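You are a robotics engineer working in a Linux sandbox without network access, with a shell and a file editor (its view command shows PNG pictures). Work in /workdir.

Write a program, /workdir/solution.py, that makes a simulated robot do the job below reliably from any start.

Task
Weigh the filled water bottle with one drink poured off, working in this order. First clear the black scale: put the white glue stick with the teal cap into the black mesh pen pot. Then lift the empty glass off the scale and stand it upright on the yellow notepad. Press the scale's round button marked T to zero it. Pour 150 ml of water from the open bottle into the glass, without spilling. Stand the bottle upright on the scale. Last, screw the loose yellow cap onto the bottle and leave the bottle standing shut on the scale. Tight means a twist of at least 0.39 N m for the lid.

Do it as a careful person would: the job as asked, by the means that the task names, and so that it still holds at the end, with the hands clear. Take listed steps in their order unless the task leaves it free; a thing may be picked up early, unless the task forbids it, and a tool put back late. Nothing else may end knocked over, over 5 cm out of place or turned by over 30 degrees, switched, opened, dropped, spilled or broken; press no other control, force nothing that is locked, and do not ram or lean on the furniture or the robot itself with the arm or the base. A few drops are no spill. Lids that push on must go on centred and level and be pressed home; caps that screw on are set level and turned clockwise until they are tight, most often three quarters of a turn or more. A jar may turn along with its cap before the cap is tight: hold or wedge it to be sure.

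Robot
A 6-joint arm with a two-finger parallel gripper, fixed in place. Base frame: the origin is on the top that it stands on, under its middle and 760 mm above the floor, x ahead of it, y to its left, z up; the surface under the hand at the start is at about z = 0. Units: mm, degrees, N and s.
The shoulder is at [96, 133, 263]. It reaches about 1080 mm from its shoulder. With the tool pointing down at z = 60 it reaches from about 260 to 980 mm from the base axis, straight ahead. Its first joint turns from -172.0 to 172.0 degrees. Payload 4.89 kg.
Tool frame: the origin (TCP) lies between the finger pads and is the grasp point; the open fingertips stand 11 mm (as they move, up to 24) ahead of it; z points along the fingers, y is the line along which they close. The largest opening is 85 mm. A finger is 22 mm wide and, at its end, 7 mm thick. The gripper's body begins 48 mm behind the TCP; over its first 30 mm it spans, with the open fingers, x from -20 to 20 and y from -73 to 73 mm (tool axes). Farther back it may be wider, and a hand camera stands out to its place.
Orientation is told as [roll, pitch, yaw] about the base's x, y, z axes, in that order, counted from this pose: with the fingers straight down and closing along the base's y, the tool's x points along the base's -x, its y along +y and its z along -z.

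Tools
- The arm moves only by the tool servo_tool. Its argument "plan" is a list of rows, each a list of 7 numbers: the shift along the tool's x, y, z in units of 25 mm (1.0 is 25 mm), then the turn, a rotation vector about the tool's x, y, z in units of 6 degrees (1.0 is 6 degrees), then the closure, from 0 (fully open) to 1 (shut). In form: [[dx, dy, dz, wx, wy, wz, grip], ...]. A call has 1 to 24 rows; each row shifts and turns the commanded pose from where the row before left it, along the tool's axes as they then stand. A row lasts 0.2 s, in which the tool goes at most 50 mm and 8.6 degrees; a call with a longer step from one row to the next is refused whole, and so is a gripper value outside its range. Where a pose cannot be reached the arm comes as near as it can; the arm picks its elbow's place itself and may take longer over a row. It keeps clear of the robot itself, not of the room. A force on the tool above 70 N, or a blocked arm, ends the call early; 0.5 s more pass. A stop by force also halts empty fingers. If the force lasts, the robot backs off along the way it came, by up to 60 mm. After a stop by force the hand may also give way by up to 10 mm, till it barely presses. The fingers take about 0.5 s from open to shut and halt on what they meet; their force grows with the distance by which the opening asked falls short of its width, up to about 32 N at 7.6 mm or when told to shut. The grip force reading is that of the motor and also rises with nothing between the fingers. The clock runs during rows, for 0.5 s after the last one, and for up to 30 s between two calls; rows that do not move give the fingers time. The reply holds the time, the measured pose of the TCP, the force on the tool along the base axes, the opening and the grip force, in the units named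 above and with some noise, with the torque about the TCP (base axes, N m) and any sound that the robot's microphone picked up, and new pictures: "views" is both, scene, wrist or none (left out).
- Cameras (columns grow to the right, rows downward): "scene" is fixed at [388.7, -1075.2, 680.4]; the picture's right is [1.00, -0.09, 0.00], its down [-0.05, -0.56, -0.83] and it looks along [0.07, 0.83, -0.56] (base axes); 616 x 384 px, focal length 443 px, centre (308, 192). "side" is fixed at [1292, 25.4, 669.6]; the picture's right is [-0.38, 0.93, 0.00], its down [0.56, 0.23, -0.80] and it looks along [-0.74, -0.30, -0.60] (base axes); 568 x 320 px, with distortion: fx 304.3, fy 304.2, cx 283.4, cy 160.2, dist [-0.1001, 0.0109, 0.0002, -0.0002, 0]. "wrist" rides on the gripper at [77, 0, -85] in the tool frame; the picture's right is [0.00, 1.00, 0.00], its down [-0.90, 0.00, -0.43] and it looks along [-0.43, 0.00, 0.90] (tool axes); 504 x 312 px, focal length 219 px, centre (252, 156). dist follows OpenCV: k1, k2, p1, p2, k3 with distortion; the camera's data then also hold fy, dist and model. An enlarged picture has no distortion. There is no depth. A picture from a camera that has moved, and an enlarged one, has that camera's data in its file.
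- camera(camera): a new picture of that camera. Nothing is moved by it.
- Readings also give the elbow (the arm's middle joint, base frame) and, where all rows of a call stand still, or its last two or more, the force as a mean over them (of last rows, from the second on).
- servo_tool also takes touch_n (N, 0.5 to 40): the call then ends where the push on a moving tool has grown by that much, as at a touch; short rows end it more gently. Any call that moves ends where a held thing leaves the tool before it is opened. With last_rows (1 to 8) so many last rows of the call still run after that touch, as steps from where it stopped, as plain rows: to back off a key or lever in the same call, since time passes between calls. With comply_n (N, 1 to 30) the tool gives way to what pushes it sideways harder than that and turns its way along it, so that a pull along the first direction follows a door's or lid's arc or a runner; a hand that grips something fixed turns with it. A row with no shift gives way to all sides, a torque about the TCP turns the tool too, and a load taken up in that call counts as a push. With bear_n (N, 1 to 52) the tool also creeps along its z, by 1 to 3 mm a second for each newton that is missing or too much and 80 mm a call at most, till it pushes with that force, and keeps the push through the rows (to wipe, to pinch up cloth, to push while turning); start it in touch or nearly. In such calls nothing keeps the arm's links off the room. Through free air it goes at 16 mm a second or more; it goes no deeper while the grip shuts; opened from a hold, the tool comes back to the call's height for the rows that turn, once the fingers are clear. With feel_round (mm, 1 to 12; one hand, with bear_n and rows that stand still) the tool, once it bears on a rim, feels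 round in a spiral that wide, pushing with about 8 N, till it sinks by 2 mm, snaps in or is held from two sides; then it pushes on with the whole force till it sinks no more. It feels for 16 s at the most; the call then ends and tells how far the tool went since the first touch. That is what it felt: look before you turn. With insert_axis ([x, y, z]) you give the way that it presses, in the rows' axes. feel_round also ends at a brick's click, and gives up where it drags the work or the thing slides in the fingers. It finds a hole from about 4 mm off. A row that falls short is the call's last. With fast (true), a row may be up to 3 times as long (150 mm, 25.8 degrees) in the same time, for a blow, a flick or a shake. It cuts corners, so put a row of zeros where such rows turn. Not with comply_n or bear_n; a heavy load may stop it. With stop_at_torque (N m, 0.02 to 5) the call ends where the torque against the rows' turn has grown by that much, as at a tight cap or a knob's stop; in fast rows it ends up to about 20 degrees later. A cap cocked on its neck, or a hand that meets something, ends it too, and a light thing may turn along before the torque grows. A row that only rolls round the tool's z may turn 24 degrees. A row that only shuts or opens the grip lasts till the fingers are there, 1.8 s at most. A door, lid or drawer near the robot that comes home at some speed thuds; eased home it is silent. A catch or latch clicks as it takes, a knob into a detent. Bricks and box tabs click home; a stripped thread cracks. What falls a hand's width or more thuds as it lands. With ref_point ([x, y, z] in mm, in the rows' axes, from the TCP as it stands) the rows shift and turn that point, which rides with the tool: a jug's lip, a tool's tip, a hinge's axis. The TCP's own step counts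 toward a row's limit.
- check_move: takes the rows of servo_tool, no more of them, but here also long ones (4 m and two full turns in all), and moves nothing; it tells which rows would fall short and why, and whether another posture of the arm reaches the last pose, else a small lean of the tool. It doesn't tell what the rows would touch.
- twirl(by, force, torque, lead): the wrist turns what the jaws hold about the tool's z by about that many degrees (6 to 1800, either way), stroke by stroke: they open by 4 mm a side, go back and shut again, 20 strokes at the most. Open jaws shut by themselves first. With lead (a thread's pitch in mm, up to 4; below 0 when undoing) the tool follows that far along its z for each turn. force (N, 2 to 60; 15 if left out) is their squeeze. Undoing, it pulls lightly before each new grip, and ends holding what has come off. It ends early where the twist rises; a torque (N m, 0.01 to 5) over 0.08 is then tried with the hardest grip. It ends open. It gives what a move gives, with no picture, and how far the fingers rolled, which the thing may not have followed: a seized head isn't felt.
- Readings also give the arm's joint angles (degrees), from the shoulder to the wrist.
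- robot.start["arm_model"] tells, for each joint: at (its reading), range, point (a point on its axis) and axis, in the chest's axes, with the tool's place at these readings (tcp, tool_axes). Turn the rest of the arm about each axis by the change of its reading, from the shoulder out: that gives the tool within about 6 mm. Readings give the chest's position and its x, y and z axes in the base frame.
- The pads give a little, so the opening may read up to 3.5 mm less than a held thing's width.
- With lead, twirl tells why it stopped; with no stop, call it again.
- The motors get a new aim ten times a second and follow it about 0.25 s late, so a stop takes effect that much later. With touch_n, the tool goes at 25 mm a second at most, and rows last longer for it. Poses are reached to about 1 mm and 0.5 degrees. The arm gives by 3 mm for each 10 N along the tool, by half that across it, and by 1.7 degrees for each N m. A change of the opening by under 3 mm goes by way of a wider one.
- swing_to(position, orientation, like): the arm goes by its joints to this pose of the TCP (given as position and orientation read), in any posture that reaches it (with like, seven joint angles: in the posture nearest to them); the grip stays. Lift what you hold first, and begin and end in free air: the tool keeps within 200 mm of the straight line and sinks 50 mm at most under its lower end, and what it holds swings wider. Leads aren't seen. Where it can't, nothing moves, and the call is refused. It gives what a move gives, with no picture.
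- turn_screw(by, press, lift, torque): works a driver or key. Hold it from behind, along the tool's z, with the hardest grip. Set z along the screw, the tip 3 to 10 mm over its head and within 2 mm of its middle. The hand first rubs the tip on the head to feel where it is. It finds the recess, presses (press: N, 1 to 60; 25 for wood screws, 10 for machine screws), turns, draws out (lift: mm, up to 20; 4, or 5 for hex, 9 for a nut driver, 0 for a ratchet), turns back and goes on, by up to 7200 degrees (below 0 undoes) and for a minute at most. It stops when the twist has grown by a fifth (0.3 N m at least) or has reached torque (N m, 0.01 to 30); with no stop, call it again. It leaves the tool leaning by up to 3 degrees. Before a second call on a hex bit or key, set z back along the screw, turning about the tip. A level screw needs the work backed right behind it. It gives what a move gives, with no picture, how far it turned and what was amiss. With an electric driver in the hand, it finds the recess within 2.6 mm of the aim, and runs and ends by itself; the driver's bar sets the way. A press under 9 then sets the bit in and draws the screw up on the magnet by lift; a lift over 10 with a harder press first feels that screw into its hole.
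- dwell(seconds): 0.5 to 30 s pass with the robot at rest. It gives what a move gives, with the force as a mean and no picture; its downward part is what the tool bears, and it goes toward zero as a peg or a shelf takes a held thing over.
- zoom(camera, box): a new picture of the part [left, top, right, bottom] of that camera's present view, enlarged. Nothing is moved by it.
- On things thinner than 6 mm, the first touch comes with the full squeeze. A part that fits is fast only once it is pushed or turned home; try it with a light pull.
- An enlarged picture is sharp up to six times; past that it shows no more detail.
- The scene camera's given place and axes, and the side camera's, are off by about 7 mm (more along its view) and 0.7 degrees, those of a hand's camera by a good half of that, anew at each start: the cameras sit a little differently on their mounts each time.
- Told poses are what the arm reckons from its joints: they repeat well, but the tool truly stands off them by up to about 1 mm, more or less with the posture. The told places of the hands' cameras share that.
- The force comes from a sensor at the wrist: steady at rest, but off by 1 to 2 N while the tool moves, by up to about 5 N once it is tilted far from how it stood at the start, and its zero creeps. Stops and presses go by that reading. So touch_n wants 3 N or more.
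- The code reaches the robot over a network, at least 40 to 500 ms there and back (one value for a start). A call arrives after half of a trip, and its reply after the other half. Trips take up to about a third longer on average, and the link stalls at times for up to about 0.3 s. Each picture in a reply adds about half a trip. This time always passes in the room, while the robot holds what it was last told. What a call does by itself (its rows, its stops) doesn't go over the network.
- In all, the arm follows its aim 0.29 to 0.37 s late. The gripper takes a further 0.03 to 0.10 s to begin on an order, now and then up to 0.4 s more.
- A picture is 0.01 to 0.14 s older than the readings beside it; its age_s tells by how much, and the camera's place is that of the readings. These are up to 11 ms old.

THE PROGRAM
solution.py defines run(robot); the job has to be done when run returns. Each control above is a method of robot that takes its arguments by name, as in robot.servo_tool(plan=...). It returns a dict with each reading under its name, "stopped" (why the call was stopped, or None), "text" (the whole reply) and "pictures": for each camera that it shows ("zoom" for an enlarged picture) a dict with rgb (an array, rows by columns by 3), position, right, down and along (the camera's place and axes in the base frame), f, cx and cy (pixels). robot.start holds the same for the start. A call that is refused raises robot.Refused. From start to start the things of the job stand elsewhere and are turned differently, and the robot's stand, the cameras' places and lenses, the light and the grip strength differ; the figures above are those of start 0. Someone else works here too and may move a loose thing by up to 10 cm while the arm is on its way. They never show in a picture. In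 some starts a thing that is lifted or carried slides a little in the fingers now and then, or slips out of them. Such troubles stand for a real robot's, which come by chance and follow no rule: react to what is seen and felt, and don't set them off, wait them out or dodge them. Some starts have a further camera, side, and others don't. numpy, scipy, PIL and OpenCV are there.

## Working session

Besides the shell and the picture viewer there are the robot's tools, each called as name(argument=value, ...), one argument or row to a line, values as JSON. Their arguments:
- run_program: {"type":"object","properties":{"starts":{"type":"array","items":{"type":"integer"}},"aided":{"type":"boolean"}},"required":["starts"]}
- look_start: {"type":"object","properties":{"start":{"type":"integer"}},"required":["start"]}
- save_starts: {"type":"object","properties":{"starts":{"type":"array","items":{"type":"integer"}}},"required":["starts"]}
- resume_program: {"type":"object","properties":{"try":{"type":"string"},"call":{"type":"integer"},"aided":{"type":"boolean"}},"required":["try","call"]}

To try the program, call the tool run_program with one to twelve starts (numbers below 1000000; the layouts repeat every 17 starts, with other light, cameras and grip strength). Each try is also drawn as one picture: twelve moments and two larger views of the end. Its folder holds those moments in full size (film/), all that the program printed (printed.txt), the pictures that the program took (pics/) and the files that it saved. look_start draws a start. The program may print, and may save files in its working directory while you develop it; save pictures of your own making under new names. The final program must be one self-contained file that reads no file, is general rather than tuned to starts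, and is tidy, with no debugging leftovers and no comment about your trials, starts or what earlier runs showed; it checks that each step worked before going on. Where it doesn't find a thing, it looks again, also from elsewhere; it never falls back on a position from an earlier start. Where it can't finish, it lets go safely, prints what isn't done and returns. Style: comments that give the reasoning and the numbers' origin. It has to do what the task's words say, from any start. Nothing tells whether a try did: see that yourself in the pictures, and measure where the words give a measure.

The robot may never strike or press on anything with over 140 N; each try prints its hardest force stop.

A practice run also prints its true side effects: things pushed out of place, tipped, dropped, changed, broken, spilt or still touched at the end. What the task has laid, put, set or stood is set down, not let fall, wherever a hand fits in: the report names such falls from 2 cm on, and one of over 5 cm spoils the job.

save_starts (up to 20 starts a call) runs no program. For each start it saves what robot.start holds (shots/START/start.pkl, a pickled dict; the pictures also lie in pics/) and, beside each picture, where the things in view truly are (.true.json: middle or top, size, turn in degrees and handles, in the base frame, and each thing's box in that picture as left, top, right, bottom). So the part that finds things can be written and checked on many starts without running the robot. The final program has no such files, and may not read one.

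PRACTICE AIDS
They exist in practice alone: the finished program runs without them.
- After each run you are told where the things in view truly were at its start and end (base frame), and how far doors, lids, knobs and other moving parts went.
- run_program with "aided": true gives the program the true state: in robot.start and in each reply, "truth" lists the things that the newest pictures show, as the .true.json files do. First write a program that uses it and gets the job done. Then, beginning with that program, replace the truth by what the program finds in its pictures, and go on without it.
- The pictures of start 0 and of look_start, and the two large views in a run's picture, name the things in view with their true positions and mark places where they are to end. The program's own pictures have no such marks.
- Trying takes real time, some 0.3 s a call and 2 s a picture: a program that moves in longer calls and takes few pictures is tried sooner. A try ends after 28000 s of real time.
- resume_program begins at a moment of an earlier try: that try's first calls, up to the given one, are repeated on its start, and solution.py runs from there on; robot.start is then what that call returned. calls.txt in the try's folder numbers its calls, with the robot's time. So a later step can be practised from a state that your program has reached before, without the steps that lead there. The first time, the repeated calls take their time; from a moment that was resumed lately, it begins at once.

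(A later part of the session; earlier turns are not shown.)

```bash
cd /workdir/dev; cat src/50_porter.py src/60_job.py
```

```text
# --------------------------------------------------------------------------
# Getting about, taking things up and setting them down
# --------------------------------------------------------------------------

# Joint sets between which the wrist is flipped: high over the desk, with the hand level.
TURN_OVER = {False: np.array([-60.0, -5, 100, 0, 25, 0]),
             True: np.array([-60.0, -5, 100, 0, -25, 0])}
# How far before the grasp the last look is taken: the fingertips are then just clear of the thing.
LAST_LOOK = {"stick": 40.0, "glass": 35.0, "bottle": 55.0, "cap": 35.0}


def short_of_end(path, margin):
    """A path that ends in a straight line, without its last `margin` mm."""
    far = np.linalg.norm(path[0] - path[0][-1], axis=1)
    last = int(np.argmax(far <= margin))
    end = path[0][-1] + (path[0][last - 1] - path[0][-1]) * margin / far[last - 1]
    return chain((path[0][:last], path[1][:last]), ([end], [path[1][-1]]))


class Porter:
    """Moves the hand through the room, looking before each stop and feeling for each touch."""

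    def __init__(self, robot):
        self.arm, self.room = Arm(robot), Room()
        self.eye = Eye(self.arm, self.room)
        self.wanted = list(SHAPES)      # the things that the job has to keep track of
        self.errand = self.hold = None  # what is being carried, and how
        self.visits = []                # the planned stops that are still to come
        self.origin = None              # the visit at which the load was taken up

    @property
    def load(self):
        return self.errand.load(self.hold) if self.arm.holding else ()

    # ---- getting about ----

    def drive(self, path, **options):
        """Go straight to the start of a path and along it."""
        stopped = self.arm.follow(chain(straight(self.arm.pose, pose_of(path, 0)), path), **options)
        if stopped:
            raise Trouble(f"the arm was stopped: {stopped}")

    def travel(self, pose, flipped=False):
        """Go to a pose by a clear route, with or without a load."""
        arm = self.arm
        if flipped != arm.flipped:
            here, there = (arm_frames(TURN_OVER[f]) for f in (arm.flipped, flipped))
            self.travel((here["tcp"][0], here["axes"][0]), arm.flipped)
            arm.swing((there["tcp"][0], there["axes"][0]), TURN_OVER[flipped])
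        hand = (flipped, arm.width, self.load, (self.errand.name,) if arm.holding else ())
        gap, path = best_route(self.room, arm.pose, pose, *hand)
        # From a place that is already tight, any route will do that gets no tighter.
        if path is None or gap < min(0, self.room.clearance(arm.pose, *hand)[0] - 2):
            raise Trouble("there is no clear route for the arm")
        self.drive(path, speed=150 if arm.holding else 220, spin=25 if arm.holding else 38)

    def feel_down(self, pose, beyond=8.0, touch=3.5):
        """Go down to `pose` until something is touched; returns how far above it that was.

        The arm stops a third of a second late, so the last 8 mm are taken slowly.
        """
        arm = self.arm
        for height, speed in ((8, 20), (-beyond, 8)):
            if arm.move(shifted(pose, height * UP), speed=speed, touch_n=touch):
                return arm.pose[0][2] - pose[0][2]
        return -math.inf

    # ---- looking round ----

    def views_along(self, row):
        views = []
        for pose in row:
            self.travel(pose)
            views.append(self.eye.shoot())
        return views

    def look_round(self):
        """Find all wanted things afresh. The first time also learns the camera and the clutter."""
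        eye, room = self.eye, self.room
        self.arm.set_opening(85.5)
        fresh = room.clutter is None
        rows = [self.views_along(row)
                for row in DESK_ROWS[:1] + (OUTWARD_ROWS if fresh else []) + DESK_ROWS[1:]]
        if eye.wood is None:
            eye.calibrate(rows[0])
        rows = [[eye.prepared(view) for view in row] for row in rows]
        if fresh:
            eye.find_all(rows[0] + rows[-1], LANDMARKS)
            eye.level(rows[0], rows[-1])
        elif "stick" in self.wanted and eye.stick_in_pot(rows[0] + rows[-1]):
            self.wanted.remove("stick")
        missing = eye.find_all(rows[0] + rows[-1], self.wanted)
        for view in rows[0] + rows[-1]:
            view.maps.clear()  # they take much memory
        if missing:
            views = [eye.prepared(view) for row in OTHER_ROWS for view in self.views_along(row)]
            missing = eye.find_all(views, missing)
        if missing:
            raise Lost(f"not to be found: {', '.join(missing)}")
        if fresh:
            places = np.linspace(at_height(room.feet["cap"], 0), room.feet["scale"], 8)[:4]
            room.spares = places[~room.within("pad", np.add(PAD_SIZE, 70), places[:, :2])]
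            room.clutter = cKDTree(clutter_points(
                [[eye.prepared(view) for view in row] for row in rows], room))

    def moved(self, name):
        """Look at a thing from here and note its place; returns how far that changed."""
        room = self.room
        foot, tilt = room.feet[name], room.tilts[name]
        # The glass in the hand hides little, the other loads all that lies behind them.
        self.eye.check(name, self.load if self.arm.holding and self.errand.name != "glass" else ())
        return apart(foot, room.feet[name]) if room.tilts[name] == tilt else math.inf

    # ---- errands ----

    def aimed(self, index, key):
        """The visit known by `key` of the errand's stage, aimed at where its target was seen."""
        ways = self.errand.stages[index].ways(self.room, self.hold, np.ravel(key)[0])
        return next(visit for visit in ways if visit.key == key)

    def arrive(self, index, look=True):
        """Go to where a stage begins and look at its target; returns the visit to be made."""
        arm, room = self.arm, self.room
        for _ in range(4):
            if not self.visits and arm.holding:
                _, self.visits = plan_errand(room, self.errand, [self.hold], index, arm.pose)
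            elif not self.visits:
                self.errand = errand_for(room, self.errand.name)
                self.hold, self.visits = plan_errand(room, self.errand, self.errand.holds)
            stage = self.errand.stages[index]
            if not arm.holding:
                arm.set_opening(stage.opening)
            self.travel(pose_of(self.visits[0].inward, 0), self.hold.flipped)
            if not look or self.moved(stage.target) < 12:
                return self.aimed(index, self.visits.pop(0).key)
            self.visits = []  # it has been moved, so another side may now be the clear one
        raise Lost(f"the {stage.target} does not stay where it is seen")

    def begin(self, name):
        self.errand, self.visits = errand_for(self.room, name), []
        return self.arrive(0)

    def take(self, name):
        arm, visit = self.arm, self.begin(name)
        self.drive(short_of_end(visit.inward, LAST_LOOK[name]), speed=100)
        if self.moved(name) > 8:
            raise Lost(f"the {name} was moved while the hand came near")
        visit = self.aimed(0, visit.key)
        grasp = pose_of(visit.inward, -1)
        arm.move(pose_of(short_of_end(visit.inward, LAST_LOOK[name] - 3), -1), speed=25)
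        if arm.move(grasp, speed=25, touch_n=5):
            if math.dist(arm.pose[0], grasp[0]) > 14:
                raise Trouble(f"the fingers met something on their way to the {name}")
            arm.move(backed_off(arm.pose, 4), speed=25)  # it lies on something, a little higher
            visit = visit._replace(outward=shifted(visit.outward, arm.pose[0] - grasp[0]))
        if abs(arm.set_opening(0) - self.errand.width) > 4:
            raise Trouble(f"the fingers did not close on the {name}")
        arm.holding, self.origin = True, visit
        self.room.upset.discard(name)
        self.drive(visit.outward, speed=50, spin=25)

    def let_go(self, opening):
        self.arm.holding = False
        self.arm.set_opening(opening)

    def set_down(self, visit, slack=22.0):
        """Lower the load until it rests, let go and leave. It may hang `slack` mm lower by now."""
        name, stage = self.errand.name, self.errand.stages[-1]
        above = short_of_end(visit.inward, slack + 8)
        self.drive(above, speed=80, spin=25)
        height = self.feel_down(pose_of(visit.inward, -1))
        if not -8 < height < slack:
            self.drive(straight(self.arm.pose, pose_of(above, -1)))
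            raise Trouble(f"the {name} did not come to rest on the {stage.target}")
        self.let_go(stage.opening)
        self.drive(shifted(visit.outward, max(height, 0) * UP), speed=60)

    def free_hand(self):
        """After trouble: put any load back where it came from, open the fingers and back off."""
        arm, room = self.arm, self.room
        if self.errand is None:
            return
        name = self.errand.name
        if arm.holding:
            with contextlib.suppress(Dropped):
                back = backwards(self.origin.outward)
                self.travel(pose_of(back, 0), arm.flipped)
                self.drive(short_of_end(back, 25), speed=50, spin=25)
                self.feel_down(pose_of(back, -1), beyond=25)
        if name in FALLEN and name in self.wanted:  # it is now somewhere under the hand
            room.upset.add(name)
            room.feet[name], room.turns[name] = at_height(arm.pose[0], 0), None
        self.let_go(self.errand.stages[0].opening)
        path = straight(arm.pose, backed_off(arm.pose, 90))
        gaps = room.clearance(path, arm.flipped, arm.width, (), (name,))
        if gaps.min() > min(0, gaps[0] - 2):
            arm.follow(path, speed=60)
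        self.errand = None


# --------------------------------------------------------------------------
# The job
# --------------------------------------------------------------------------

ATTEMPTS = 6
DRY_TILT = 68.0  # no water runs yet
PRESSING = 15.5  # the opening at which both fingertips stand well within the cap's top
# The scale's top holds the bottle with 7 N mm for each newton on it, and the arm stops at 70 N.
PRESS, TWIST = 64.0, 0.41  # the twist is the task's 0.39 N m and a margin for the sensor's noise


class Job(Porter):
    """The steps. Each can be begun again after trouble, and checks its own result."""

    def __init__(self, robot):
        super().__init__(robot)
        self.lighter = 0.0  # newtons that the bottle has lost by pouring

    def stow_stick(self):
        if "stick" in self.wanted:
            self.take("stick")
            self.set_down(self.arrive(1))
            if not self.eye.stick_in_pot([self.eye.prepared(self.eye.shoot())]):
                raise Lost("the stick is not to be seen in the pot")
            self.wanted.remove("stick")
        del self.room.feet["stick"]

    def move_glass(self):
        room = self.room
        self.take("glass")
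        self.set_down(self.arrive(1))
        room.feet["glass"], room.tilts["glass"] = at_height(room.feet["pad"], PAD_HEIGHT), 0
        if self.moved("glass") > 15:
            raise Trouble("the glass does not stand in the middle of the pad")

    def zero_scale(self):
        visit = self.begin("scale")
        self.drive(short_of_end(visit.inward, 8), speed=100)
        # The button's travel is 2 mm and it clicks at about 3 N; the rest is the arm's give.
        self.arm.move(shifted(pose_of(visit.inward, -1), -7 * UP), speed=8, touch_n=6)
        clicked = "click" in self.arm.reading["text"]
        self.drive(straight(self.arm.pose, pose_of(visit.outward, -1)), speed=80)
        if not clicked:
            raise Trouble("the scale's button did not click")

    def check_hold(self):
        """Allow for the bottle having slid or swung in the fingers."""
        seen = self.eye.bottle_in_hand(self.hold)
        if abs(seen.depth - self.hold.depth) > 5 or abs(seen.lean - self.hold.lean) > 3.5:
            self.hold, self.visits = seen, []

    def pour(self):
        """Tip the bottle to the angle at which just the wanted rest stays in it."""
        arm = self.arm
        self.take("bottle")
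        self.check_hold()
        key = self.arrive(1).key
        azimuth, toward = key[0], sum(key)

        def tilt():
            axis = arm.pose[1] @ hold_axes(self.hold, 0).T @ UP
            return math.degrees(math.atan2(axis @ heading(toward), axis[2]))

        def tip(end, spin):
            self.drive(pour_path(self.room.feet["glass"], toward, hold_axes(self.hold, azimuth),
                                 self.hold.depth * UP, tilt_range(max(tilt(), 0), end)),
                       speed=80, spin=spin)

        self.check_hold()
        try:
            tip(DRY_TILT - 5, 20)
            self.check_hold()
            tip(DRY_TILT, 20)
            before = arm.force(1)[2]
            tip(POUR_TILT - 1, 3)
            # The arm misses by up to half a degree, so the last degree is crept up on.
            for _ in range(4):
                arm.force(1)
                if tilt() > POUR_TILT - 0.1:
                    break
                tip(0.3 * tilt() + 0.7 * POUR_TILT, 2)
            arm.force(8)
            tip(DRY_TILT, 20)
            self.lighter += arm.force(1)[2] - before
        finally:
            tip(0, 20)
        self.drive(self.aimed(1, key).outward, speed=80)
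        # 150 ml weigh 1.5 N. Either sign will do: the water's edge is faint, the sensor creeps.
        if self.eye.water_in_glass(self.load) < 100 and self.lighter < 0.6:
            raise Trouble("the water is neither seen in the glass nor gone from the bottle")

    def stand_bottle(self):
        feet = self.room.feet
        if not self.arm.holding:
            if apart(feet["bottle"], self.room.on_scale(PAN, 0)) < 30:
                return
            self.take("bottle")
            self.visits = []
        key = self.arrive(2, look=False).key  # the bottle hides the scale from the camera
        self.check_hold()
        self.set_down(self.aimed(2, key))
        feet["bottle"] = self.room.on_scale(PAN, SCALE_HEIGHT)
        if self.moved("bottle") > 30:
            raise Trouble("the bottle does not stand in the middle of the scale")

    def take_cap(self):
        """Take it upright. A fallen one is first put on a spare place, turn by quarter turn."""
        room = self.room
        for _ in range(5):
            self.take("cap")
            if self.errand is CAP:
                return
            visit = self.arrive(1, look=False)
            self.set_down(visit)
            azimuth, index = visit.key
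            room.upset.add("cap")
            room.feet["cap"], room.turns["cap"] = room.spares[index], azimuth + 180
            room.tilts["cap"] = max(room.tilts["cap"] - 90, 0)
        raise Trouble("the cap does not come upright")

    def screw_cap(self):
        """Set the cap on the neck and run it down the thread, bearing on it lightly."""
        arm = self.arm
        self.take_cap()
        visit = self.arrive(1)
        seat = pose_of(visit.inward, -1)

        def spin(sense):  # 288 degrees
            for _ in range(3):
                arm.call("servo_tool", plan=[[0, 0, 0, 0, 0, sense, 1]] * 16, bear_n=10)

        self.drive(short_of_end(visit.inward, 20), speed=60)
        if self.feel_down(seat) > 3:  # on the neck's rim, not over it
            arm.call("servo_tool", plan=[[0, 0, 0, 0, 0, 0, 1]] * 5, bear_n=10, feel_round=4)
        spin(1)
        if not -7 < arm.pose[0][2] - seat[0][2] < 2:  # the thread takes it down by 3 mm
            spin(-1)
            self.drive(straight(arm.pose, pose_of(visit.outward, -1)), speed=60)
            raise Trouble("the cap did not go down over the neck")
        self.let_go(52)
        feet = self.room.feet
        feet["bottle"] = at_height(arm.pose[0], feet["bottle"][2])
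        feet["cap"] = feet["bottle"] + (CAP_TOP - CAP_HEIGHT) * UP
        self.drive(straight(arm.pose, shifted(arm.pose, 50 * UP)), speed=60)

    def bear_down(self, zero, touched):
        """Press with PRESS, neither leaning nor pushing to the side, which would rock the bottle.

        Returns False if the fingertips begin to slide off: in place, they give by only 1 mm.
        """
        arm = self.arm
        felt = arm.force() - zero
        for _ in range(12):
            if touched[2] - arm.pose[0][2] > 3:
                return False
            lean = np.degrees(np.cross(arm.pose[1][:, 2], -UP))
            if (abs(felt[2] - PRESS) < 1.5 and math.hypot(felt[0], felt[1]) < 1.8
                    and np.linalg.norm(lean) < 0.5):
                break
            # Arm, fingers and bottle together give by about 0.5 mm for each newton.
            arm.nudge(np.clip(0.42 * (felt - PRESS * UP), (-2, -2, -7), (2, 2, 7)), lean, rest=3)
            felt = arm.reading["mean force"] - zero
        return True

    def press_and_turn(self, top):
        """One go at turning the cap by its top; returns whether the twist was read twice."""
        arm = self.arm
        arm.move(shifted(top, 12 * UP), speed=40)
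        zero, twist_zero = arm.force(), arm.reading["moment"][2]
        on_top, touched, enough = abs(self.feel_down(top)) < 4, arm.pose[0], 0
        for _ in range(10):
            if not on_top or enough == 2 or not self.bear_down(zero, touched):
                break
            arm.nudge(0 * UP, -6 * UP)
            enough += arm.reading["moment"][2] - twist_zero >= TWIST
        # The first lift mostly takes back the arm's give, and ends as the load falls away.
        for _ in range(2):
            arm.move(shifted(arm.pose, 35 * UP), speed=40)
        return enough == 2

    def tighten_cap(self):
        """With one hand, only the scale's friction can hold the bottle against the twist.

        So the fingertips press on the cap's top and turn it. Each go begins with a look, since the
        bottle wanders, and the last look shows that it still stands with the cap on.
        """
        arm, room, tight = self.arm, self.room, False

        def top(azimuth):
            return (room.feet["cap"] + (CAP_HEIGHT + fingertip(PRESSING)) * UP,
                    tool_axes(bearing(room.feet["cap"] - SHOULDER) + azimuth, 0))

        for azimuth in (90, 0) * 4:
            self.travel(shifted(top(azimuth), 30 * UP))
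            arm.set_opening(PRESSING)
            self.moved("cap")
            if not room.cap_on_bottle():
                raise Lost("the cap is not on the bottle")
            room.feet["bottle"] = at_height(room.feet["cap"], room.feet["bottle"][2])
            if tight:
                self.drive(straight(arm.pose, shifted(arm.pose, 100 * UP)), speed=100)
                return
            tight = self.press_and_turn(top(azimuth))
        raise Trouble("the cap did not reach its twist")

    def close_bottle(self):
        if not self.room.cap_on_bottle():
            self.screw_cap()
        self.errand = None
        self.tighten_cap()

    def attempt(self, step):
        """Do a step; after trouble free the hand, look round and begin it again."""
        for attempt in range(ATTEMPTS):
            try:
                if attempt:
                    self.free_hand()
                if attempt or self.room.clutter is None:
                    self.look_round()
                step()
                return True
            except Trouble as trouble:
                print("Trouble:", trouble)
        return False


def run(robot):
    job = Job(robot)
    steps = [("the glue stick into the pen pot", job.stow_stick),
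             ("the glass onto the notepad", job.move_glass),
             ("zeroing the scale", job.zero_scale),
             ("pouring 150 ml", job.pour),
             ("the bottle onto the scale", job.stand_bottle),
             ("screwing the cap tight", job.close_bottle)]
    while steps and job.attempt(steps[0][1]):
        del steps[0]
    if steps:
        try:
            job.free_hand()
        except Trouble as trouble:
            print("Trouble:", trouble)
        print("Not done:", "; ".join(words for words, _ in steps))
    else:
        print("All done.")
```

```bash
cd /workdir/dev; cat src/46_eye.py src/44_stereo.py; cat hooks.py inj.py
```

```text
# --------------------------------------------------------------------------
# Looking
# --------------------------------------------------------------------------

class Lost(Trouble):
    """A thing is not to be seen where it was, nor near there."""


Sighting = namedtuple("Sighting", "foot turn tilt belief")


def row_of_views(first, last, count, azimuth, lean=0):
    """Tool poses side by side, given by the camera's (x, y), with the hand above all things."""
    axes = tool_axes(azimuth, lean)
    return [(at_height(place, 510) - axes @ [77, 0, -85], axes)
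            for place in np.linspace(first, last, count)]


# The desk's free strip lies to the robot's right. It is seen from both sides, since a tall thing
# hides a small one. Two more rows look outward, for tall things such as a lamp.
OUTWARD_ROWS = [row_of_views((525, -164), (565, -276), 3, 20, 50),
                row_of_views((602, -351), (700, -420), 3, 55, 50)]
DESK_ROWS = [row_of_views((740, -420), (290, -420), 7, 90),
             row_of_views((390, -200), (720, -170), 4, -90)]
OTHER_ROWS = [row_of_views((670, -150), (600, -430), 3, 0),
              row_of_views((160, -500), (440, -120), 4, -20)]
DESK = ((50, 1150), (-560, 200))  # the part of it that the arm could reach, as x and y ranges
LANDMARKS = ("scale", "pad", "pot")  # large and plain enough to be found with a tilted camera
NUDGE = 115.0  # things may be moved by up to 100 mm while the arm is on its way


class Eye:
    """Takes pictures and keeps the room up to date from them."""

    def __init__(self, arm, room):
        self.arm, self.room, self.wood = arm, room, None
        told, (position, axes) = arm.reading["pictures"]["wrist"], arm.pose
        camera = np.transpose([told["right"], told["down"], told["along"]])
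        self.mount = (axes.T @ (told["position"] - position),
                      Rotation.from_matrix(axes.T @ camera).as_matrix())

    # ---- pictures ----

    def shoot(self, box=None):
        if box is None:
            self.arm.call("camera", camera="wrist")
        else:
            self.arm.call("zoom", camera="wrist", box=box)
        return View(self.arm.reading["pictures"]["wrist" if box is None else "zoom"], self.arm.pose)

    def prepared(self, view, load=()):
        view.wood = self.wood
        view.mount(self.mount)
        view.hide(finger_parts(self.arm.width))
        if len(load):
            view.hide([np.vstack([ball[:3] + 0.8 * ball[3] * CUBE for ball in load])])
        return view

    def enlarged(self, view, point, half, load=()):
        """Views for a close look: the given one, and if it gains anything an enlargement."""
        size = np.array(view.free.shape[::-1])
        reach = size / size[1] * max(half * view.f / np.linalg.norm(point - view.position), 30)
        if reach[1] > 0.4 * size[1]:
            return [view]
        middle = np.clip(view.project(point), reach + 1, size - reach - 1)
        return [view, self.prepared(self.shoot([*map(float, middle - reach),
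                                                *map(float, middle + reach)]), load)]

    # ---- the camera's true seat ----

    def calibrate(self, views):
        """Find the wood's colour, and the camera's place from where it sees the open fingers.

        The told place is off by several mm, but the glass leaves the fingers 3 mm a side.
        In the mean of several views the fingers stay sharp and the room melts away.
        """
        colours = np.vstack([view.colours[:150:2, ::2].reshape(-1, 3) for view in views])
        self.wood = np.median(colours[colours[:, 1] > np.percentile(colours[:, 1], 90) - 0.2], 0)
        mean = View({"rgb": np.mean([view.rgb for view in views], axis=0), "f": views[0].f,
                     "cx": views[0].middle[0] + 0.5, "cy": views[0].middle[1] + 0.5},
                    (np.zeros(3), np.eye(3)))
        mean.mount(self.mount)

        def poses(points):  # a shift in the camera's axes, and a roll about its line of sight
            roll = np.outer(points[:, 3], mean.axes[:, 2])
            return points[:, :3] @ mean.axes.T, Rotation.from_rotvec(roll, degrees=True).as_matrix()

        point, belief = FINGERS.best_pose([mean], poses, ((-14, 14), (-14, 14), (-20, 20), (0, 0)),
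                                          (1.5, 1.5, 2, 0.8))
        if belief >= 1:
            (shift,), (spin,) = poses(point[None])
            self.mount = spin.T @ (self.mount[0] - shift), spin.T @ self.mount[1]

    def level(self, one_side, other_side):
        """Take out the camera's tilt, which shifts things opposite ways in opposite views."""
        for _ in range(3):
            pairs = [[self.find(name, views, self.room.feet[name], 9)
                      for views in (one_side, other_side)]
                     for name in LANDMARKS if name in self.room.feet]
            misses = [a.foot - b.foot for a, b in pairs if min(a.belief, b.belief) > 0.8]
            if not misses:
                return
            view = one_side[0]
            right, down, _ = view.axes.T @ np.median(misses, axis=0) / 2 / view.tool[0][2]
            # Turning about the TCP leaves the fingers where they were seen.
            spin = Rotation.from_rotvec(self.mount[1] @ [down, -right, 0]).as_matrix()
            self.mount = spin @ self.mount[0], spin @ self.mount[1]
            for view in one_side + other_side:
                view.mount(self.mount)

    # ---- finding things ----

    def find_tilted(self, name, tilt, views, ranges):
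        """The best Sighting of a thing with a given tilt, within x and y ranges."""
        def poses(points):
            feet = np.c_[points[:, :2], self.room.ground(name, points[:, :2], tilt)]
            axes = Rotation.from_euler("z", points[:, 2], degrees=True).as_matrix()
            if tilt == 90:
                radius, length = SIZES[name]
                axes = axes @ turn([0, 1, 0], 90)
                feet += radius * UP - length / 2 * axes[:, :, 2]
            return feet, axes

        shape = FALLEN[name][tilt] if tilt else SHAPES[name]
        if tilt == 90 or shape.turns:
            # From close by a thing's ends may look alike, so a known bearing is only refined.
            known = self.room.turns.get(name)
            bearings = (0, shape.turns or 360) if known is None else (known - 70, known + 70)
            steps = (5, 5, 15) if tilt else (6 * shape.grain, 6 * shape.grain, 10)
        else:
            bearings, steps = (0, 0), (3, 3, 0)
        point, belief = shape.best_pose(views, poses, (*ranges, bearings), steps)
        foot = at_height(point, self.room.ground(name, point[None, :2], tilt)[0])
        return Sighting(foot, point[2] if steps[2] else None, tilt, belief)

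    def find(self, name, views, around=None, reach=NUDGE):
        """The best Sighting of a thing near a place, or anywhere on the desk."""
        ranges = DESK if around is None else [(c - reach, c + reach) for c in around[:2]]
        tilts = [0, *FALLEN.get(name, ())] if name in self.room.upset else [0]
        return max((self.find_tilted(name, tilt, views, ranges) for tilt in tilts),
                   key=lambda seen: seen.belief)

    def note(self, name, seen):
        room = self.room
        room.feet[name], room.turns[name], room.tilts[name] = seen.foot, seen.turn, seen.tilt

    def find_all(self, views, names):
        """Look for each thing where it is expected, then everywhere; returns those not found."""
        missing = []
        for name in names:
            expected = self.room.feet.get(name)
            if expected is None and name in ("stick", "glass"):
                expected = self.room.feet.get("scale")
            seen = self.find(name, views, expected, 150)
            if seen.belief < 1 and expected is not None:
                seen = self.find(name, views)
            if seen.belief < 1:
                missing.append(name)
            else:
                self.note(name, seen)
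        return missing

    def check(self, name, load=()):
        """Look closely at one thing from where the hand is, and note it; returns the views."""
        wide, before = self.prepared(self.shoot(), load), self.room.feet[name]
        height, half = SHAPES[name].focus
        # A faint thing may lose to a look-alike in the wide picture, so its old place is tried too.
        for reach in (NUDGE, 9):
            guess = self.find(name, [wide], before, reach)
            middle = guess.foot + (middle_height(name, guess.tilt) if guess.tilt else height) * UP
            views = self.enlarged(wide, middle, half, load)
            seen = self.find(name, views, guess.foot, 6)
            if seen.belief >= 1:
                self.note(name, seen)
                return views
        raise Lost(f"the {name} is not where it was")

    def stick_in_pot(self, views):
        """Whether most views show teal at one point inside the pot, however the stick leans."""
        inside = [point for height in range(15, 90, 10) for radius in (0, 12, 20, 27)
                  for point in circle(height, radius, range(0, 360, 20))]
        teal, seen = sum(sample(view.likeness("teal"), view.project(self.room.feet["pot"] + [inside]))
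                         for view in views)[0].T
        return np.sort(teal / (seen + 0.25))[-3] > 0.4

    def water_in_glass(self, load):
        """Millilitres in the glass, from the height of the water's edge; 0 if none shows."""
        views, foot = self.check("glass", load), self.room.feet["glass"]
        (level,), belief = WATER.best_pose(
            views, lambda points: (foot + points * UP, np.tile(np.eye(3), (len(points), 1, 1))),
            [(GLASS_FLOOR + 12, GLASS_HEIGHT - 20)], [1.0])
        return (level - GLASS_FLOOR) * GLASS_BORE if belief >= 1 else 0.0

    def bottle_in_hand(self, hold):
        """The hold as it is now: the bottle may have slid down or swung between the pads.

        Its yellow collar is right before the camera, so the band's width tells its distance.
        Glare may wash out one end, so the wider half counts; the fingers keep it centred.
        """
        view = self.prepared(self.shoot())
        tcp, axes = view.tool
        yellow = cv2.erode(np.uint8(view.likeness("yellow")[..., 0] > 0.5), np.ones((5, 1)))
        yellow = cv2.morphologyEx(yellow, cv2.MORPH_CLOSE, np.ones((1, 41)))  # bridges glints
        left, top, width, height, _ = cv2.connectedComponentsWithStats(yellow)[2][1:].T
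        # The band's lower edge, from the mouth; its grazed ends do not look yellow.
        edge = np.array(circle(COLLAR_HEIGHT - 2 - BOTTLE_HEIGHT, 14.9, range(0, 360, 10)))
        depths = np.arange(50, 105, 0.5)
        best = (6.0, hold)  # pixels by which the band's end and lower edge may miss
        for lean in hold.lean + np.arange(-20, 20, 0.5):
            places = view.project(tcp + (edge + depths[:, None, None] * UP)
                                  @ tool_axes(0, lean, True) @ axes.T)
            first, (last, lowest) = places[..., :1].min(axis=1), places.max(axis=1).T[..., None]
            misses = np.hypot(np.maximum(first - left + 0.5, left + width - 0.5 - last),
                              top + height + 1.5 - lowest)
            misses = np.where(width > 0.6 * (last - first), misses, 99).min(axis=1, initial=99)
            if misses.min() < best[0]:
                best = misses.min(), hold._replace(depth=depths[misses.argmin()], lean=lean)
        return best[1]


# --------------------------------------------------------------------------
# Obstacles, by stereo from pictures taken side by side
# --------------------------------------------------------------------------

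def surface_points(view, others):
    """Points on whatever `view` shows, found by sweeping a plane from 170 mm to infinity.

    A pixel counts where all the other views agree with it at one depth and at no other.
    """
    def lens(v):
        return np.array([[v.f, 0, v.middle[0]], [0, v.f, v.middle[1]], [0, 0, 1]])

    def mean(image):
        return blurred(image, 2.2)

    baseline = max(np.linalg.norm(other.position - view.position) for other in others)
    nearness = np.arange(1 / 170, -1e-4, -0.7 / (view.f * baseline))  # 1 / depth, 0.7 px apart
    rays, own = np.linalg.inv(lens(view)), blurred(view.colours[..., 0], 0.6)
    own_mean = mean(own)
    own_spread = mean(own * own) - own_mean ** 2 + 0.008 ** 2  # the last term is the grain's
    match = np.full((len(nearness), *own.shape), 100, np.uint8)  # in per cent
    for other in others:
        image = np.dstack([blurred(other.colours[..., 0], 0.6), other.free])
        spin, shift = other.axes.T @ view.axes, other.axes.T @ (view.position - other.position)
        for layer, near in zip(match, nearness):
            grey, free = cv2.split(cv2.warpPerspective(
                image, lens(other) @ (spin + np.outer(shift, near * UP)) @ rays, own.shape[::-1],
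                flags=cv2.INTER_LINEAR | cv2.WARP_INVERSE_MAP))
            grey_mean = mean(grey)
            alike = (2 * (mean(grey * own) - grey_mean * own_mean)
                     / (own_spread + mean(grey * grey) - grey_mean ** 2))
            np.minimum(layer, np.uint8(100 * np.clip(alike, 0, 1) * (mean(free) > 0.98)), out=layer)
    best, top = match.argmax(axis=0), match.max(axis=0)
    for offset in range(-5, 6):
        np.put_along_axis(match, np.clip(best + offset, 0, len(match) - 1)[None], 0, axis=0)
    down, across = np.gradient(own)
    sure = ((top >= 60) & (top - match.max(axis=0) > 15) & (mean(view.free) > 0.98)
            & (mean(across ** 2) > 0.2 * mean(down ** 2))  # an edge along the baseline has no depth
            & (nearness[best] > 1 / 1100))                 # farther than the arm reaches
    layers = np.where(sure, best, -99).astype(np.int16)
    cv2.filterSpeckles(layers, -99, 40, 1)  # chance matches come in specks; real edges are long
    rows, columns = np.nonzero(layers >= 0)
    local = np.c_[columns, rows, np.ones(len(rows))] @ rays.T / nearness[best[rows, columns], None]
    return view.position + local @ view.axes.T


def clutter_points(rows, room):
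    """Points on what stands on the desk besides the job's things, from rows of views."""
    clouds = []
    for left, middle, right in [row[i:i + 3] for row in rows for i in range(len(row) - 2)]:
        points = surface_points(middle, (left, right))
        # The scale's gloss and what stands on it throw false points all round it.
        by_scale = np.linalg.norm(points - room.on_scale((0, 0), 30), axis=1) < 165
        points = points[(points[:, 2] > 35) & ~by_scale & (room.gaps(points, 0, ()) > 35)]
        cells, counts = np.unique(np.round(points / 10), axis=0, return_counts=True)
        clouds.append(10 * cells[counts >= 2])
    # Other false points do not come back in a second sweep.
    kept = np.vstack([cloud[cKDTree(np.vstack(clouds[:i] + clouds[i + 1:])).query(cloud)[0] < 25]
                      for i, cloud in enumerate(clouds)])
    # Tall things were seen from afar and in part only, so they are made 20 mm wider.
    tall = kept[kept[:, 2] > 150]
    return np.vstack([kept] + [tall + 20 * heading(angle) for angle in range(0, 360, 60)])




# ======================= development hooks (not part of the final program) =======================
import pickle as _pickle, sys as _sys, time as _time, traceback as _tb
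_logf = open('log.txt', 'w')
TRUTH, SHOTS, _count, _JOB = {}, [], [0], [None]
_NAMES = dict(stick='glue stick', pot='empty pen pot', glass='tumbler', pad='small notepad', bottle='water bottle', cap='lid', scale='kitchen scale')
def NOTE(*a):
    print('#', *[np.round(x, 1).tolist() if isinstance(x, np.ndarray) else round(x, 2) if isinstance(x, float) else x for x in a], file=_logf, flush=True)
def _truth(r):
    job = _JOB[0]
    for t in r.get('truth') or []:
        old = TRUTH.get(t['name'])
        held = job is not None and job.arm.holding and _NAMES.get(job.errand.name) == t['name']
        if held:
            if r.get('pictures') and 'zoom' not in r['pictures']: NOTE('  held', t['name'], job.arm.pose[1].T @ (np.array(t['centre']) - job.arm.pose[0]), 'tilt', t.get('tilt'))
        elif old and 'centre' in t and (np.abs(np.array(old['centre']) - t['centre']).max() > 2.5 or abs(old.get('tilt', 0) - t.get('tilt', 0)) > 2):
            NOTE('  moved', t['name'], old['centre'], '->', t['centre'], 'tilt', t.get('tilt'), 'yaw', t.get('yaw'))
        TRUTH[t['name']] = t
_SKIP = ('time_s','position','orientation','ft_force','moment','width','grip_force','joint angles','elbow','chest position','chest axes','mean force',"joints allow a turn about the tool's z of", 'hardest press of base, trunk or arm so far', 'stops so far')
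def _log(control, args, r):
    _count[0] += 1
    if control in ('camera', 'zoom'):
        pic = dict(r['pictures'].get('zoom') or r['pictures'][args['camera']]); pic['rgb'] = None
        f, names = _sys._getframe(), []
        while f: names.append(f.f_code.co_name); f = f.f_back
        tag = '.'.join(n for n in names[::-1] if n not in ('<module>', 'run', '_run', 'attempt', 'shoot', 'call', '_log', 'moved', 'w', '<listcomp>', 'main') and (hasattr(Job, n) or hasattr(Eye, n) or n.startswith('dev')))
        _truth(r)
        job = _JOB[0]
        SHOTS.append(dict(call=_count[0], pic=pic, pose=job.arm.pose, exact=True, width=job.arm.width, tag=tag, cam=args['camera'], zoom=control == 'zoom', truth=dict(TRUTH), seen=[t['name'] for t in r.get('truth') or []], mount=job.eye.mount, wood=job.eye.wood, hold=job.hold and tuple(job.hold), holding=job.arm.holding, errand=job.errand and job.errand.name, feet=dict(job.room.feet), turns=dict(job.room.turns), tilts=dict(job.room.tilts)))
        print(_count[0], 'picture', control, tag, file=_logf, flush=True)
        return
    extra = [l[:170] for l in r['text'].split('\n') if l.split(':')[0] not in _SKIP]
    j = lambda v: ','.join('%g' % x for x in v) if v is not None else ''
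    print(_count[0], r.get('time_s'), {'servo_tool': 'sv', 'dwell': 'dw'}.get(control, control), ' '.join('%s=%s' % kv for kv in args.items() if kv[0] not in ('plan', 'position', 'orientation', 'like', 'ref_point', 'insert_axis')), len(args.get('plan', [])) or '', 'p', j(r.get('position')), 'o', j(r.get('orientation')), 'F', j(r.get('mean force', r.get('ft_force'))), 'M', j(r.get('moment')), 'w', r.get('width'), r.get('grip_force'), *(['|'] + extra if extra else []), file=_logf, flush=True)
    _truth(r)
class _Spy:
    def __init__(self, robot): self.robot, self.start, self.Refused = robot, robot.start, robot.Refused
    def __getattr__(self, control):
        def w(**args):
            r = getattr(self.robot, control)(**args)
            _log(control, args, r)
            return r
        return w
def _true_foot(name):
    t = TRUTH.get(_NAMES[name])
    if name == 'scale' and 'kitchen scale pan' in TRUTH: return np.array(TRUTH['kitchen scale pan']['top']) - [0, 18, 18]
    if not t: return None
    foot = at_height(t['centre'], t['foot_top_z'][0])
    return foot - 10.5 * heading(t['yaw'] + 90) if name == 'pad' else foot
def _after(owner, name, report):
    inner = owner[name] if isinstance(owner, dict) else getattr(owner, name)
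    def w(*a, **k):
        out = inner(*a, **k); report(out, *a, **k); return out
    owner.__setitem__(name, w) if isinstance(owner, dict) else setattr(owner, name, w)
def _noted(out, eye, name, seen):
    true = _true_foot(name)
    NOTE('saw', name, seen.foot, 'belief', float(seen.belief), *(['tilt', seen.tilt, 'turn', seen.turn] if seen.tilt else []), *([] if true is None else ['err', seen.foot - true]))
_after(Eye, 'note', _noted)
_after(Eye, 'find', lambda out, eye, name, views, around=None, reach=0: out.belief < 1 and NOTE('weak', name, len(views), out.foot, float(out.belief)))
_after(Eye, 'bottle_in_hand', lambda out, *a: NOTE('in hand', float(out.depth), float(out.lean)))
_after(Eye, 'water_in_glass', lambda out, *a: NOTE('water', float(out), 'lighter', float(_JOB[0].lighter)))
_after(Eye, 'stick_in_pot', lambda out, *a: NOTE('teal', out))
_after(Eye, 'level', lambda out, eye, *a: NOTE('mount', eye.mount[0], Rotation.from_matrix(eye.mount[1]).as_euler('xyz', degrees=True)))
_after(Porter, 'feel_down', lambda out, *a, **k: NOTE('touch', float(out)))
_after(globals(), 'plan_errand', lambda out, room, errand, *a: NOTE('plan', errand.name, tuple(out[0])[:4], [v.key for v in out[1]]))
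_after(globals(), 'clutter_points', lambda out, *a: (NOTE('clutter', len(out)), np.save('clutter.npy', out)))
def _attempt(self, step, inner=Job.attempt):
    NOTE('STEP', step.__name__, 'cpu', _time.process_time(), 'MB', __import__('resource').getrusage(0).ru_maxrss // 1024); return inner(self, step)
Job.attempt = _attempt
def _trouble(self, *a): Exception.__init__(self, *a); NOTE('TROUBLE', type(self).__name__, *a)
Trouble.__init__ = _trouble
def _free(self, inner=Porter.free_hand):
    inner(self)
    self.arm.robot.camera(camera='scene')
Porter.free_hand = _free
def _init(self, robot, inner=Job.__init__):
    _JOB[0] = None; inner(self, robot); _JOB[0] = self
Job.__init__ = _init
def dev_end(spy):
    spy.dwell(seconds=3)
    ref = spy.camera(camera='scene')['pictures']['scene']
    d = _JOB[0].room.on_scale(DISPLAY, 18) - ref['position']; z = d @ ref['along']
    c = np.array([ref['cx'] + ref['f'] * (d @ ref['right']) / z, ref['cy'] + ref['f'] * (d @ ref['down']) / z])
    spy.zoom(camera='scene', box=[float(v) for v in (c[0] - 40, c[1] - 25, c[0] + 40, c[1] + 25)])
    NOTE('END', {k: (TRUTH[v].get('centre'), TRUTH[v].get('tilt')) for k, v in _NAMES.items() if v in TRUTH})
_run = run
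def run(robot):
    spy = _Spy(robot); _truth(robot.start)
    try:
        _run(spy)
        dev_end(spy)
    except Exception:
        NOTE('CRASH', _tb.format_exc()); raise
    finally:
        _pickle.dump(SHOTS, open('shots.pkl', 'wb'))
# injected drops, for practising the recoveries
import random as _random
_PLAN, _rng = {}, _random.Random()
def _travel(self, pose, flipped=False, inner=Porter.travel):
    arm = self.arm
    if not _PLAN:
        _rng.seed(round(self.eye.mount[0][0] * 1e6) + round(float(arm.robot.start['pictures']['scene']['position'][0]) * 100) + _SEED)
        _PLAN.update(_DROPS)
    if arm.holding and _PLAN.get(self.errand.name, 0) > 0 and self.errand in (STICK, GLASS, CAP):
        name = self.errand.name; _PLAN[name] -= 1
        gap, path = best_route(self.room, arm.pose, pose, flipped, arm.width, self.load, (name,))
        k = int(len(path[0]) * _rng.uniform(0.3, 0.95))
        self.drive((path[0][:k], path[1][:k]), speed=150, spin=25)
        if name != 'glass':
            arm.move((arm.pose[0], turn(heading(_rng.uniform(0, 360)), _rng.uniform(5, 20)) @ arm.pose[1]))
        NOTE('INJECT', name, arm.pose[0])
        arm.robot.servo_tool(plan=[[0, 0, 0, 0, 0, 0, max(0, 1 - (arm.width + 14) / 85.5)]])
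        arm.robot.dwell(seconds=1)
        arm.set_opening(0)
    inner(self, pose, flipped)
Porter.travel = _travel
```

```bash
cd /workdir/runs/022_start2; ls; cat printed.txt; grep -n '^#' log.txt | tail -70 | cut -c1-220
```

```text
calls.txt
clutter.npy
film
film.png
log.txt
pics
printed.txt
shots.pkl
solution.py
Trouble: what was held has left the fingers
Trouble: what was held has left the fingers
Trouble: there is no clear way to the spare place
Trouble: there is no clear way to the spare place
Trouble: there is no clear way to the spare place
Trouble: there is no clear way to the spare place
Trouble: there is no clear way to the spare place
Not done: screwing the cap tight
163:# saw glass [794.7, -291.8, 8.0] belief 2.2 err [-0.3, 0.2, 0.0]
164:# STEP zero_scale cpu 44.31 MB 326
165:# plan scale (0, 0, 0, 0) [-50]
169:# saw scale [600.2, -364.8, 0.0] belief 1.33 err [0.2, 0.2, 0.0]
173:# STEP pour cpu 44.54 MB 326
174:# plan bottle (70, 95.0, 0, 0) [-90, (-20, 90), -40]
181:# saw bottle [331.3, -295.7, 0.0] belief 1.84 err [0.3, -0.7, 0.0]
185:# saw bottle [331.4, -295.4, 0.0] belief 2.55 err [0.4, -0.4, 0.0]
190:#   held water bottle [-10.8, 0.1, 2.5] tilt 1
192:# in hand 96.5 69.5
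194:#   held water bottle [-11.1, 0.5, 3.8] tilt 1
197:# saw glass [795.0, -290.9, 8.0] belief 1.64 err [0.0, 1.1, 0.0]
198:#   held water bottle [-11.1, 0.5, 3.8] tilt 1
200:# in hand 96.5 69.5
203:#   held water bottle [-11.9, 0.5, 3.5] tilt 63
205:# in hand 96.0 70.0
220:#   held water bottle [-11.4, 1.1, 2.7] tilt 0
223:# saw glass [794.9, -291.3, 8.0] belief 1.61 err [-0.1, 0.7, 0.0]
224:# water 134.73 lighter 1.49
225:# STEP stand_bottle cpu 45.79 MB 326
227:#   held water bottle [-10.9, 0.1, 3.2] tilt 1
229:# in hand 96.0 69.0
233:# touch 0.5
238:# saw bottle [599.8, -345.2, 18.0] belief 1.87 err [0.8, -0.2, 0.0]
239:# STEP close_bottle cpu 46.0 MB 326
240:# plan cap (0, 0, 0, 0) [-80, 110]
247:# saw cap [229.8, -339.9, 0.0] belief 1.94 err [-0.2, 0.1, 0.0]
251:# saw cap [229.4, -339.9, 0.0] belief 1.8 err [-0.6, 0.1, 0.0]
259:# INJECT cap [549.1, -361.1, 299.6]
263:# TROUBLE Dropped what was held has left the fingers
291:# saw scale [600.2, -364.2, 0.0] belief 1.36 err [0.2, 0.8, 0.0]
292:# saw pad [794.3, -292.4, 0.0] belief 1.69 err [0.1, 0.1, 0.0]
293:# saw pot [934.7, -313.3, 0.0] belief 1.56 err [0.7, 0.7, 0.0]
294:# saw bottle [599.0, -344.8, 18.0] belief 1.14 err [0.0, 0.2, 0.0]
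295:# saw glass [795.3, -290.9, 8.0] belief 1.4 err [0.3, 1.1, 0.0]
296:# saw cap [552.4, -366.9, 18.0] belief 1.67 err [-0.6, -1.9, 0.0]
297:# TROUBLE Trouble there is no clear way to the spare place
326:# saw scale [600.2, -364.6, 0.0] belief 1.37 err [0.2, 0.4, 0.0]
327:# saw pad [794.4, -292.3, 0.0] belief 1.69 err [0.1, 0.1, 0.0]
328:# saw pot [934.8, -313.2, 0.0] belief 1.57 err [0.8, 0.8, 0.0]
329:# saw bottle [599.0, -344.8, 18.0] belief 1.15 err [0.0, 0.2, 0.0]
330:# saw glass [795.1, -290.8, 8.0] belief 1.37 err [0.1, 1.2, 0.0]
331:# weak cap 11 [659.8, -272.4, 18.0] 0.6
332:# saw cap [552.4, -367.0, 18.0] belief 1.7 err [-0.6, -2.0, 0.0]
333:# TROUBLE Trouble there is no clear way to the spare place
362:# saw scale [600.2, -364.3, 0.0] belief 1.36 err [0.2, 0.7, 0.0]
363:# saw pad [794.4, -292.2, 0.0] belief 1.69 err [0.2, 0.2, 0.0]
364:# saw pot [934.5, -312.7, 0.0] belief 1.57 err [0.5, 1.3, 0.0]
365:# saw bottle [599.0, -344.4, 18.0] belief 1.15 err [0.0, 0.6, 0.0]
366:# saw glass [795.3, -290.6, 8.0] belief 1.39 err [0.3, 1.4, 0.0]
367:# weak cap 11 [660.6, -272.4, 18.0] 0.61
368:# saw cap [552.3, -366.4, 18.0] belief 1.67 err [-0.7, -1.4, 0.0]
369:# TROUBLE Trouble there is no clear way to the spare place
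398:# saw scale [600.2, -364.3, 0.0] belief 1.37 err [0.2, 0.7, 0.0]
399:# saw pad [794.5, -292.3, 0.0] belief 1.7 err [0.2, 0.2, 0.0]
400:# saw pot [934.7, -313.1, 0.0] belief 1.58 err [0.7, 0.9, 0.0]
401:# saw bottle [599.0, -344.6, 18.0] belief 1.12 err [0.0, 0.4, 0.0]
402:# saw glass [795.4, -290.7, 8.0] belief 1.4 err [0.4, 1.3, 0.0]
403:# weak cap 11 [660.1, -272.8, 18.0] 0.62
404:# saw cap [552.2, -366.4, 18.0] belief 1.69 err [-0.8, -1.4, 0.0]
405:# TROUBLE Trouble there is no clear way to the spare place
434:# saw scale [600.2, -364.3, 0.0] belief 1.36 err [0.2, 0.7, 0.0]
435:# saw pad [794.2, -292.0, 0.0] belief 1.7 err [-0.1, 0.5, 0.0]
436:# saw pot [934.8, -313.0, 0.0] belief 1.57 err [0.8, 1.0, 0.0]
437:# saw bottle [599.1, -344.5, 18.0] belief 1.14 err [0.1, 0.5, 0.0]
438:# saw glass [795.4, -290.8, 8.0] belief 1.38 err [0.4, 1.2, 0.0]
439:# weak cap 11 [659.4, -272.5, 18.0] 0.64
440:# saw cap [552.5, -366.7, 18.0] belief 1.69 err [-0.5, -1.7, 0.0]
441:# TROUBLE Trouble there is no clear way to the spare place
448:# END {'stick': ([926.0, -311.0, 53.0], 180), 'pot': ([934.0, -314.0, 49.0], 0), 'glass': ([795.0, -292.0, 54.0], 0), 'pad': ([795.0, -282.0, 4.0], 0), 'bottle': ([599.0, -345.0, 125.0], 0), 'cap': ([553.0, -365.0, 2
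```

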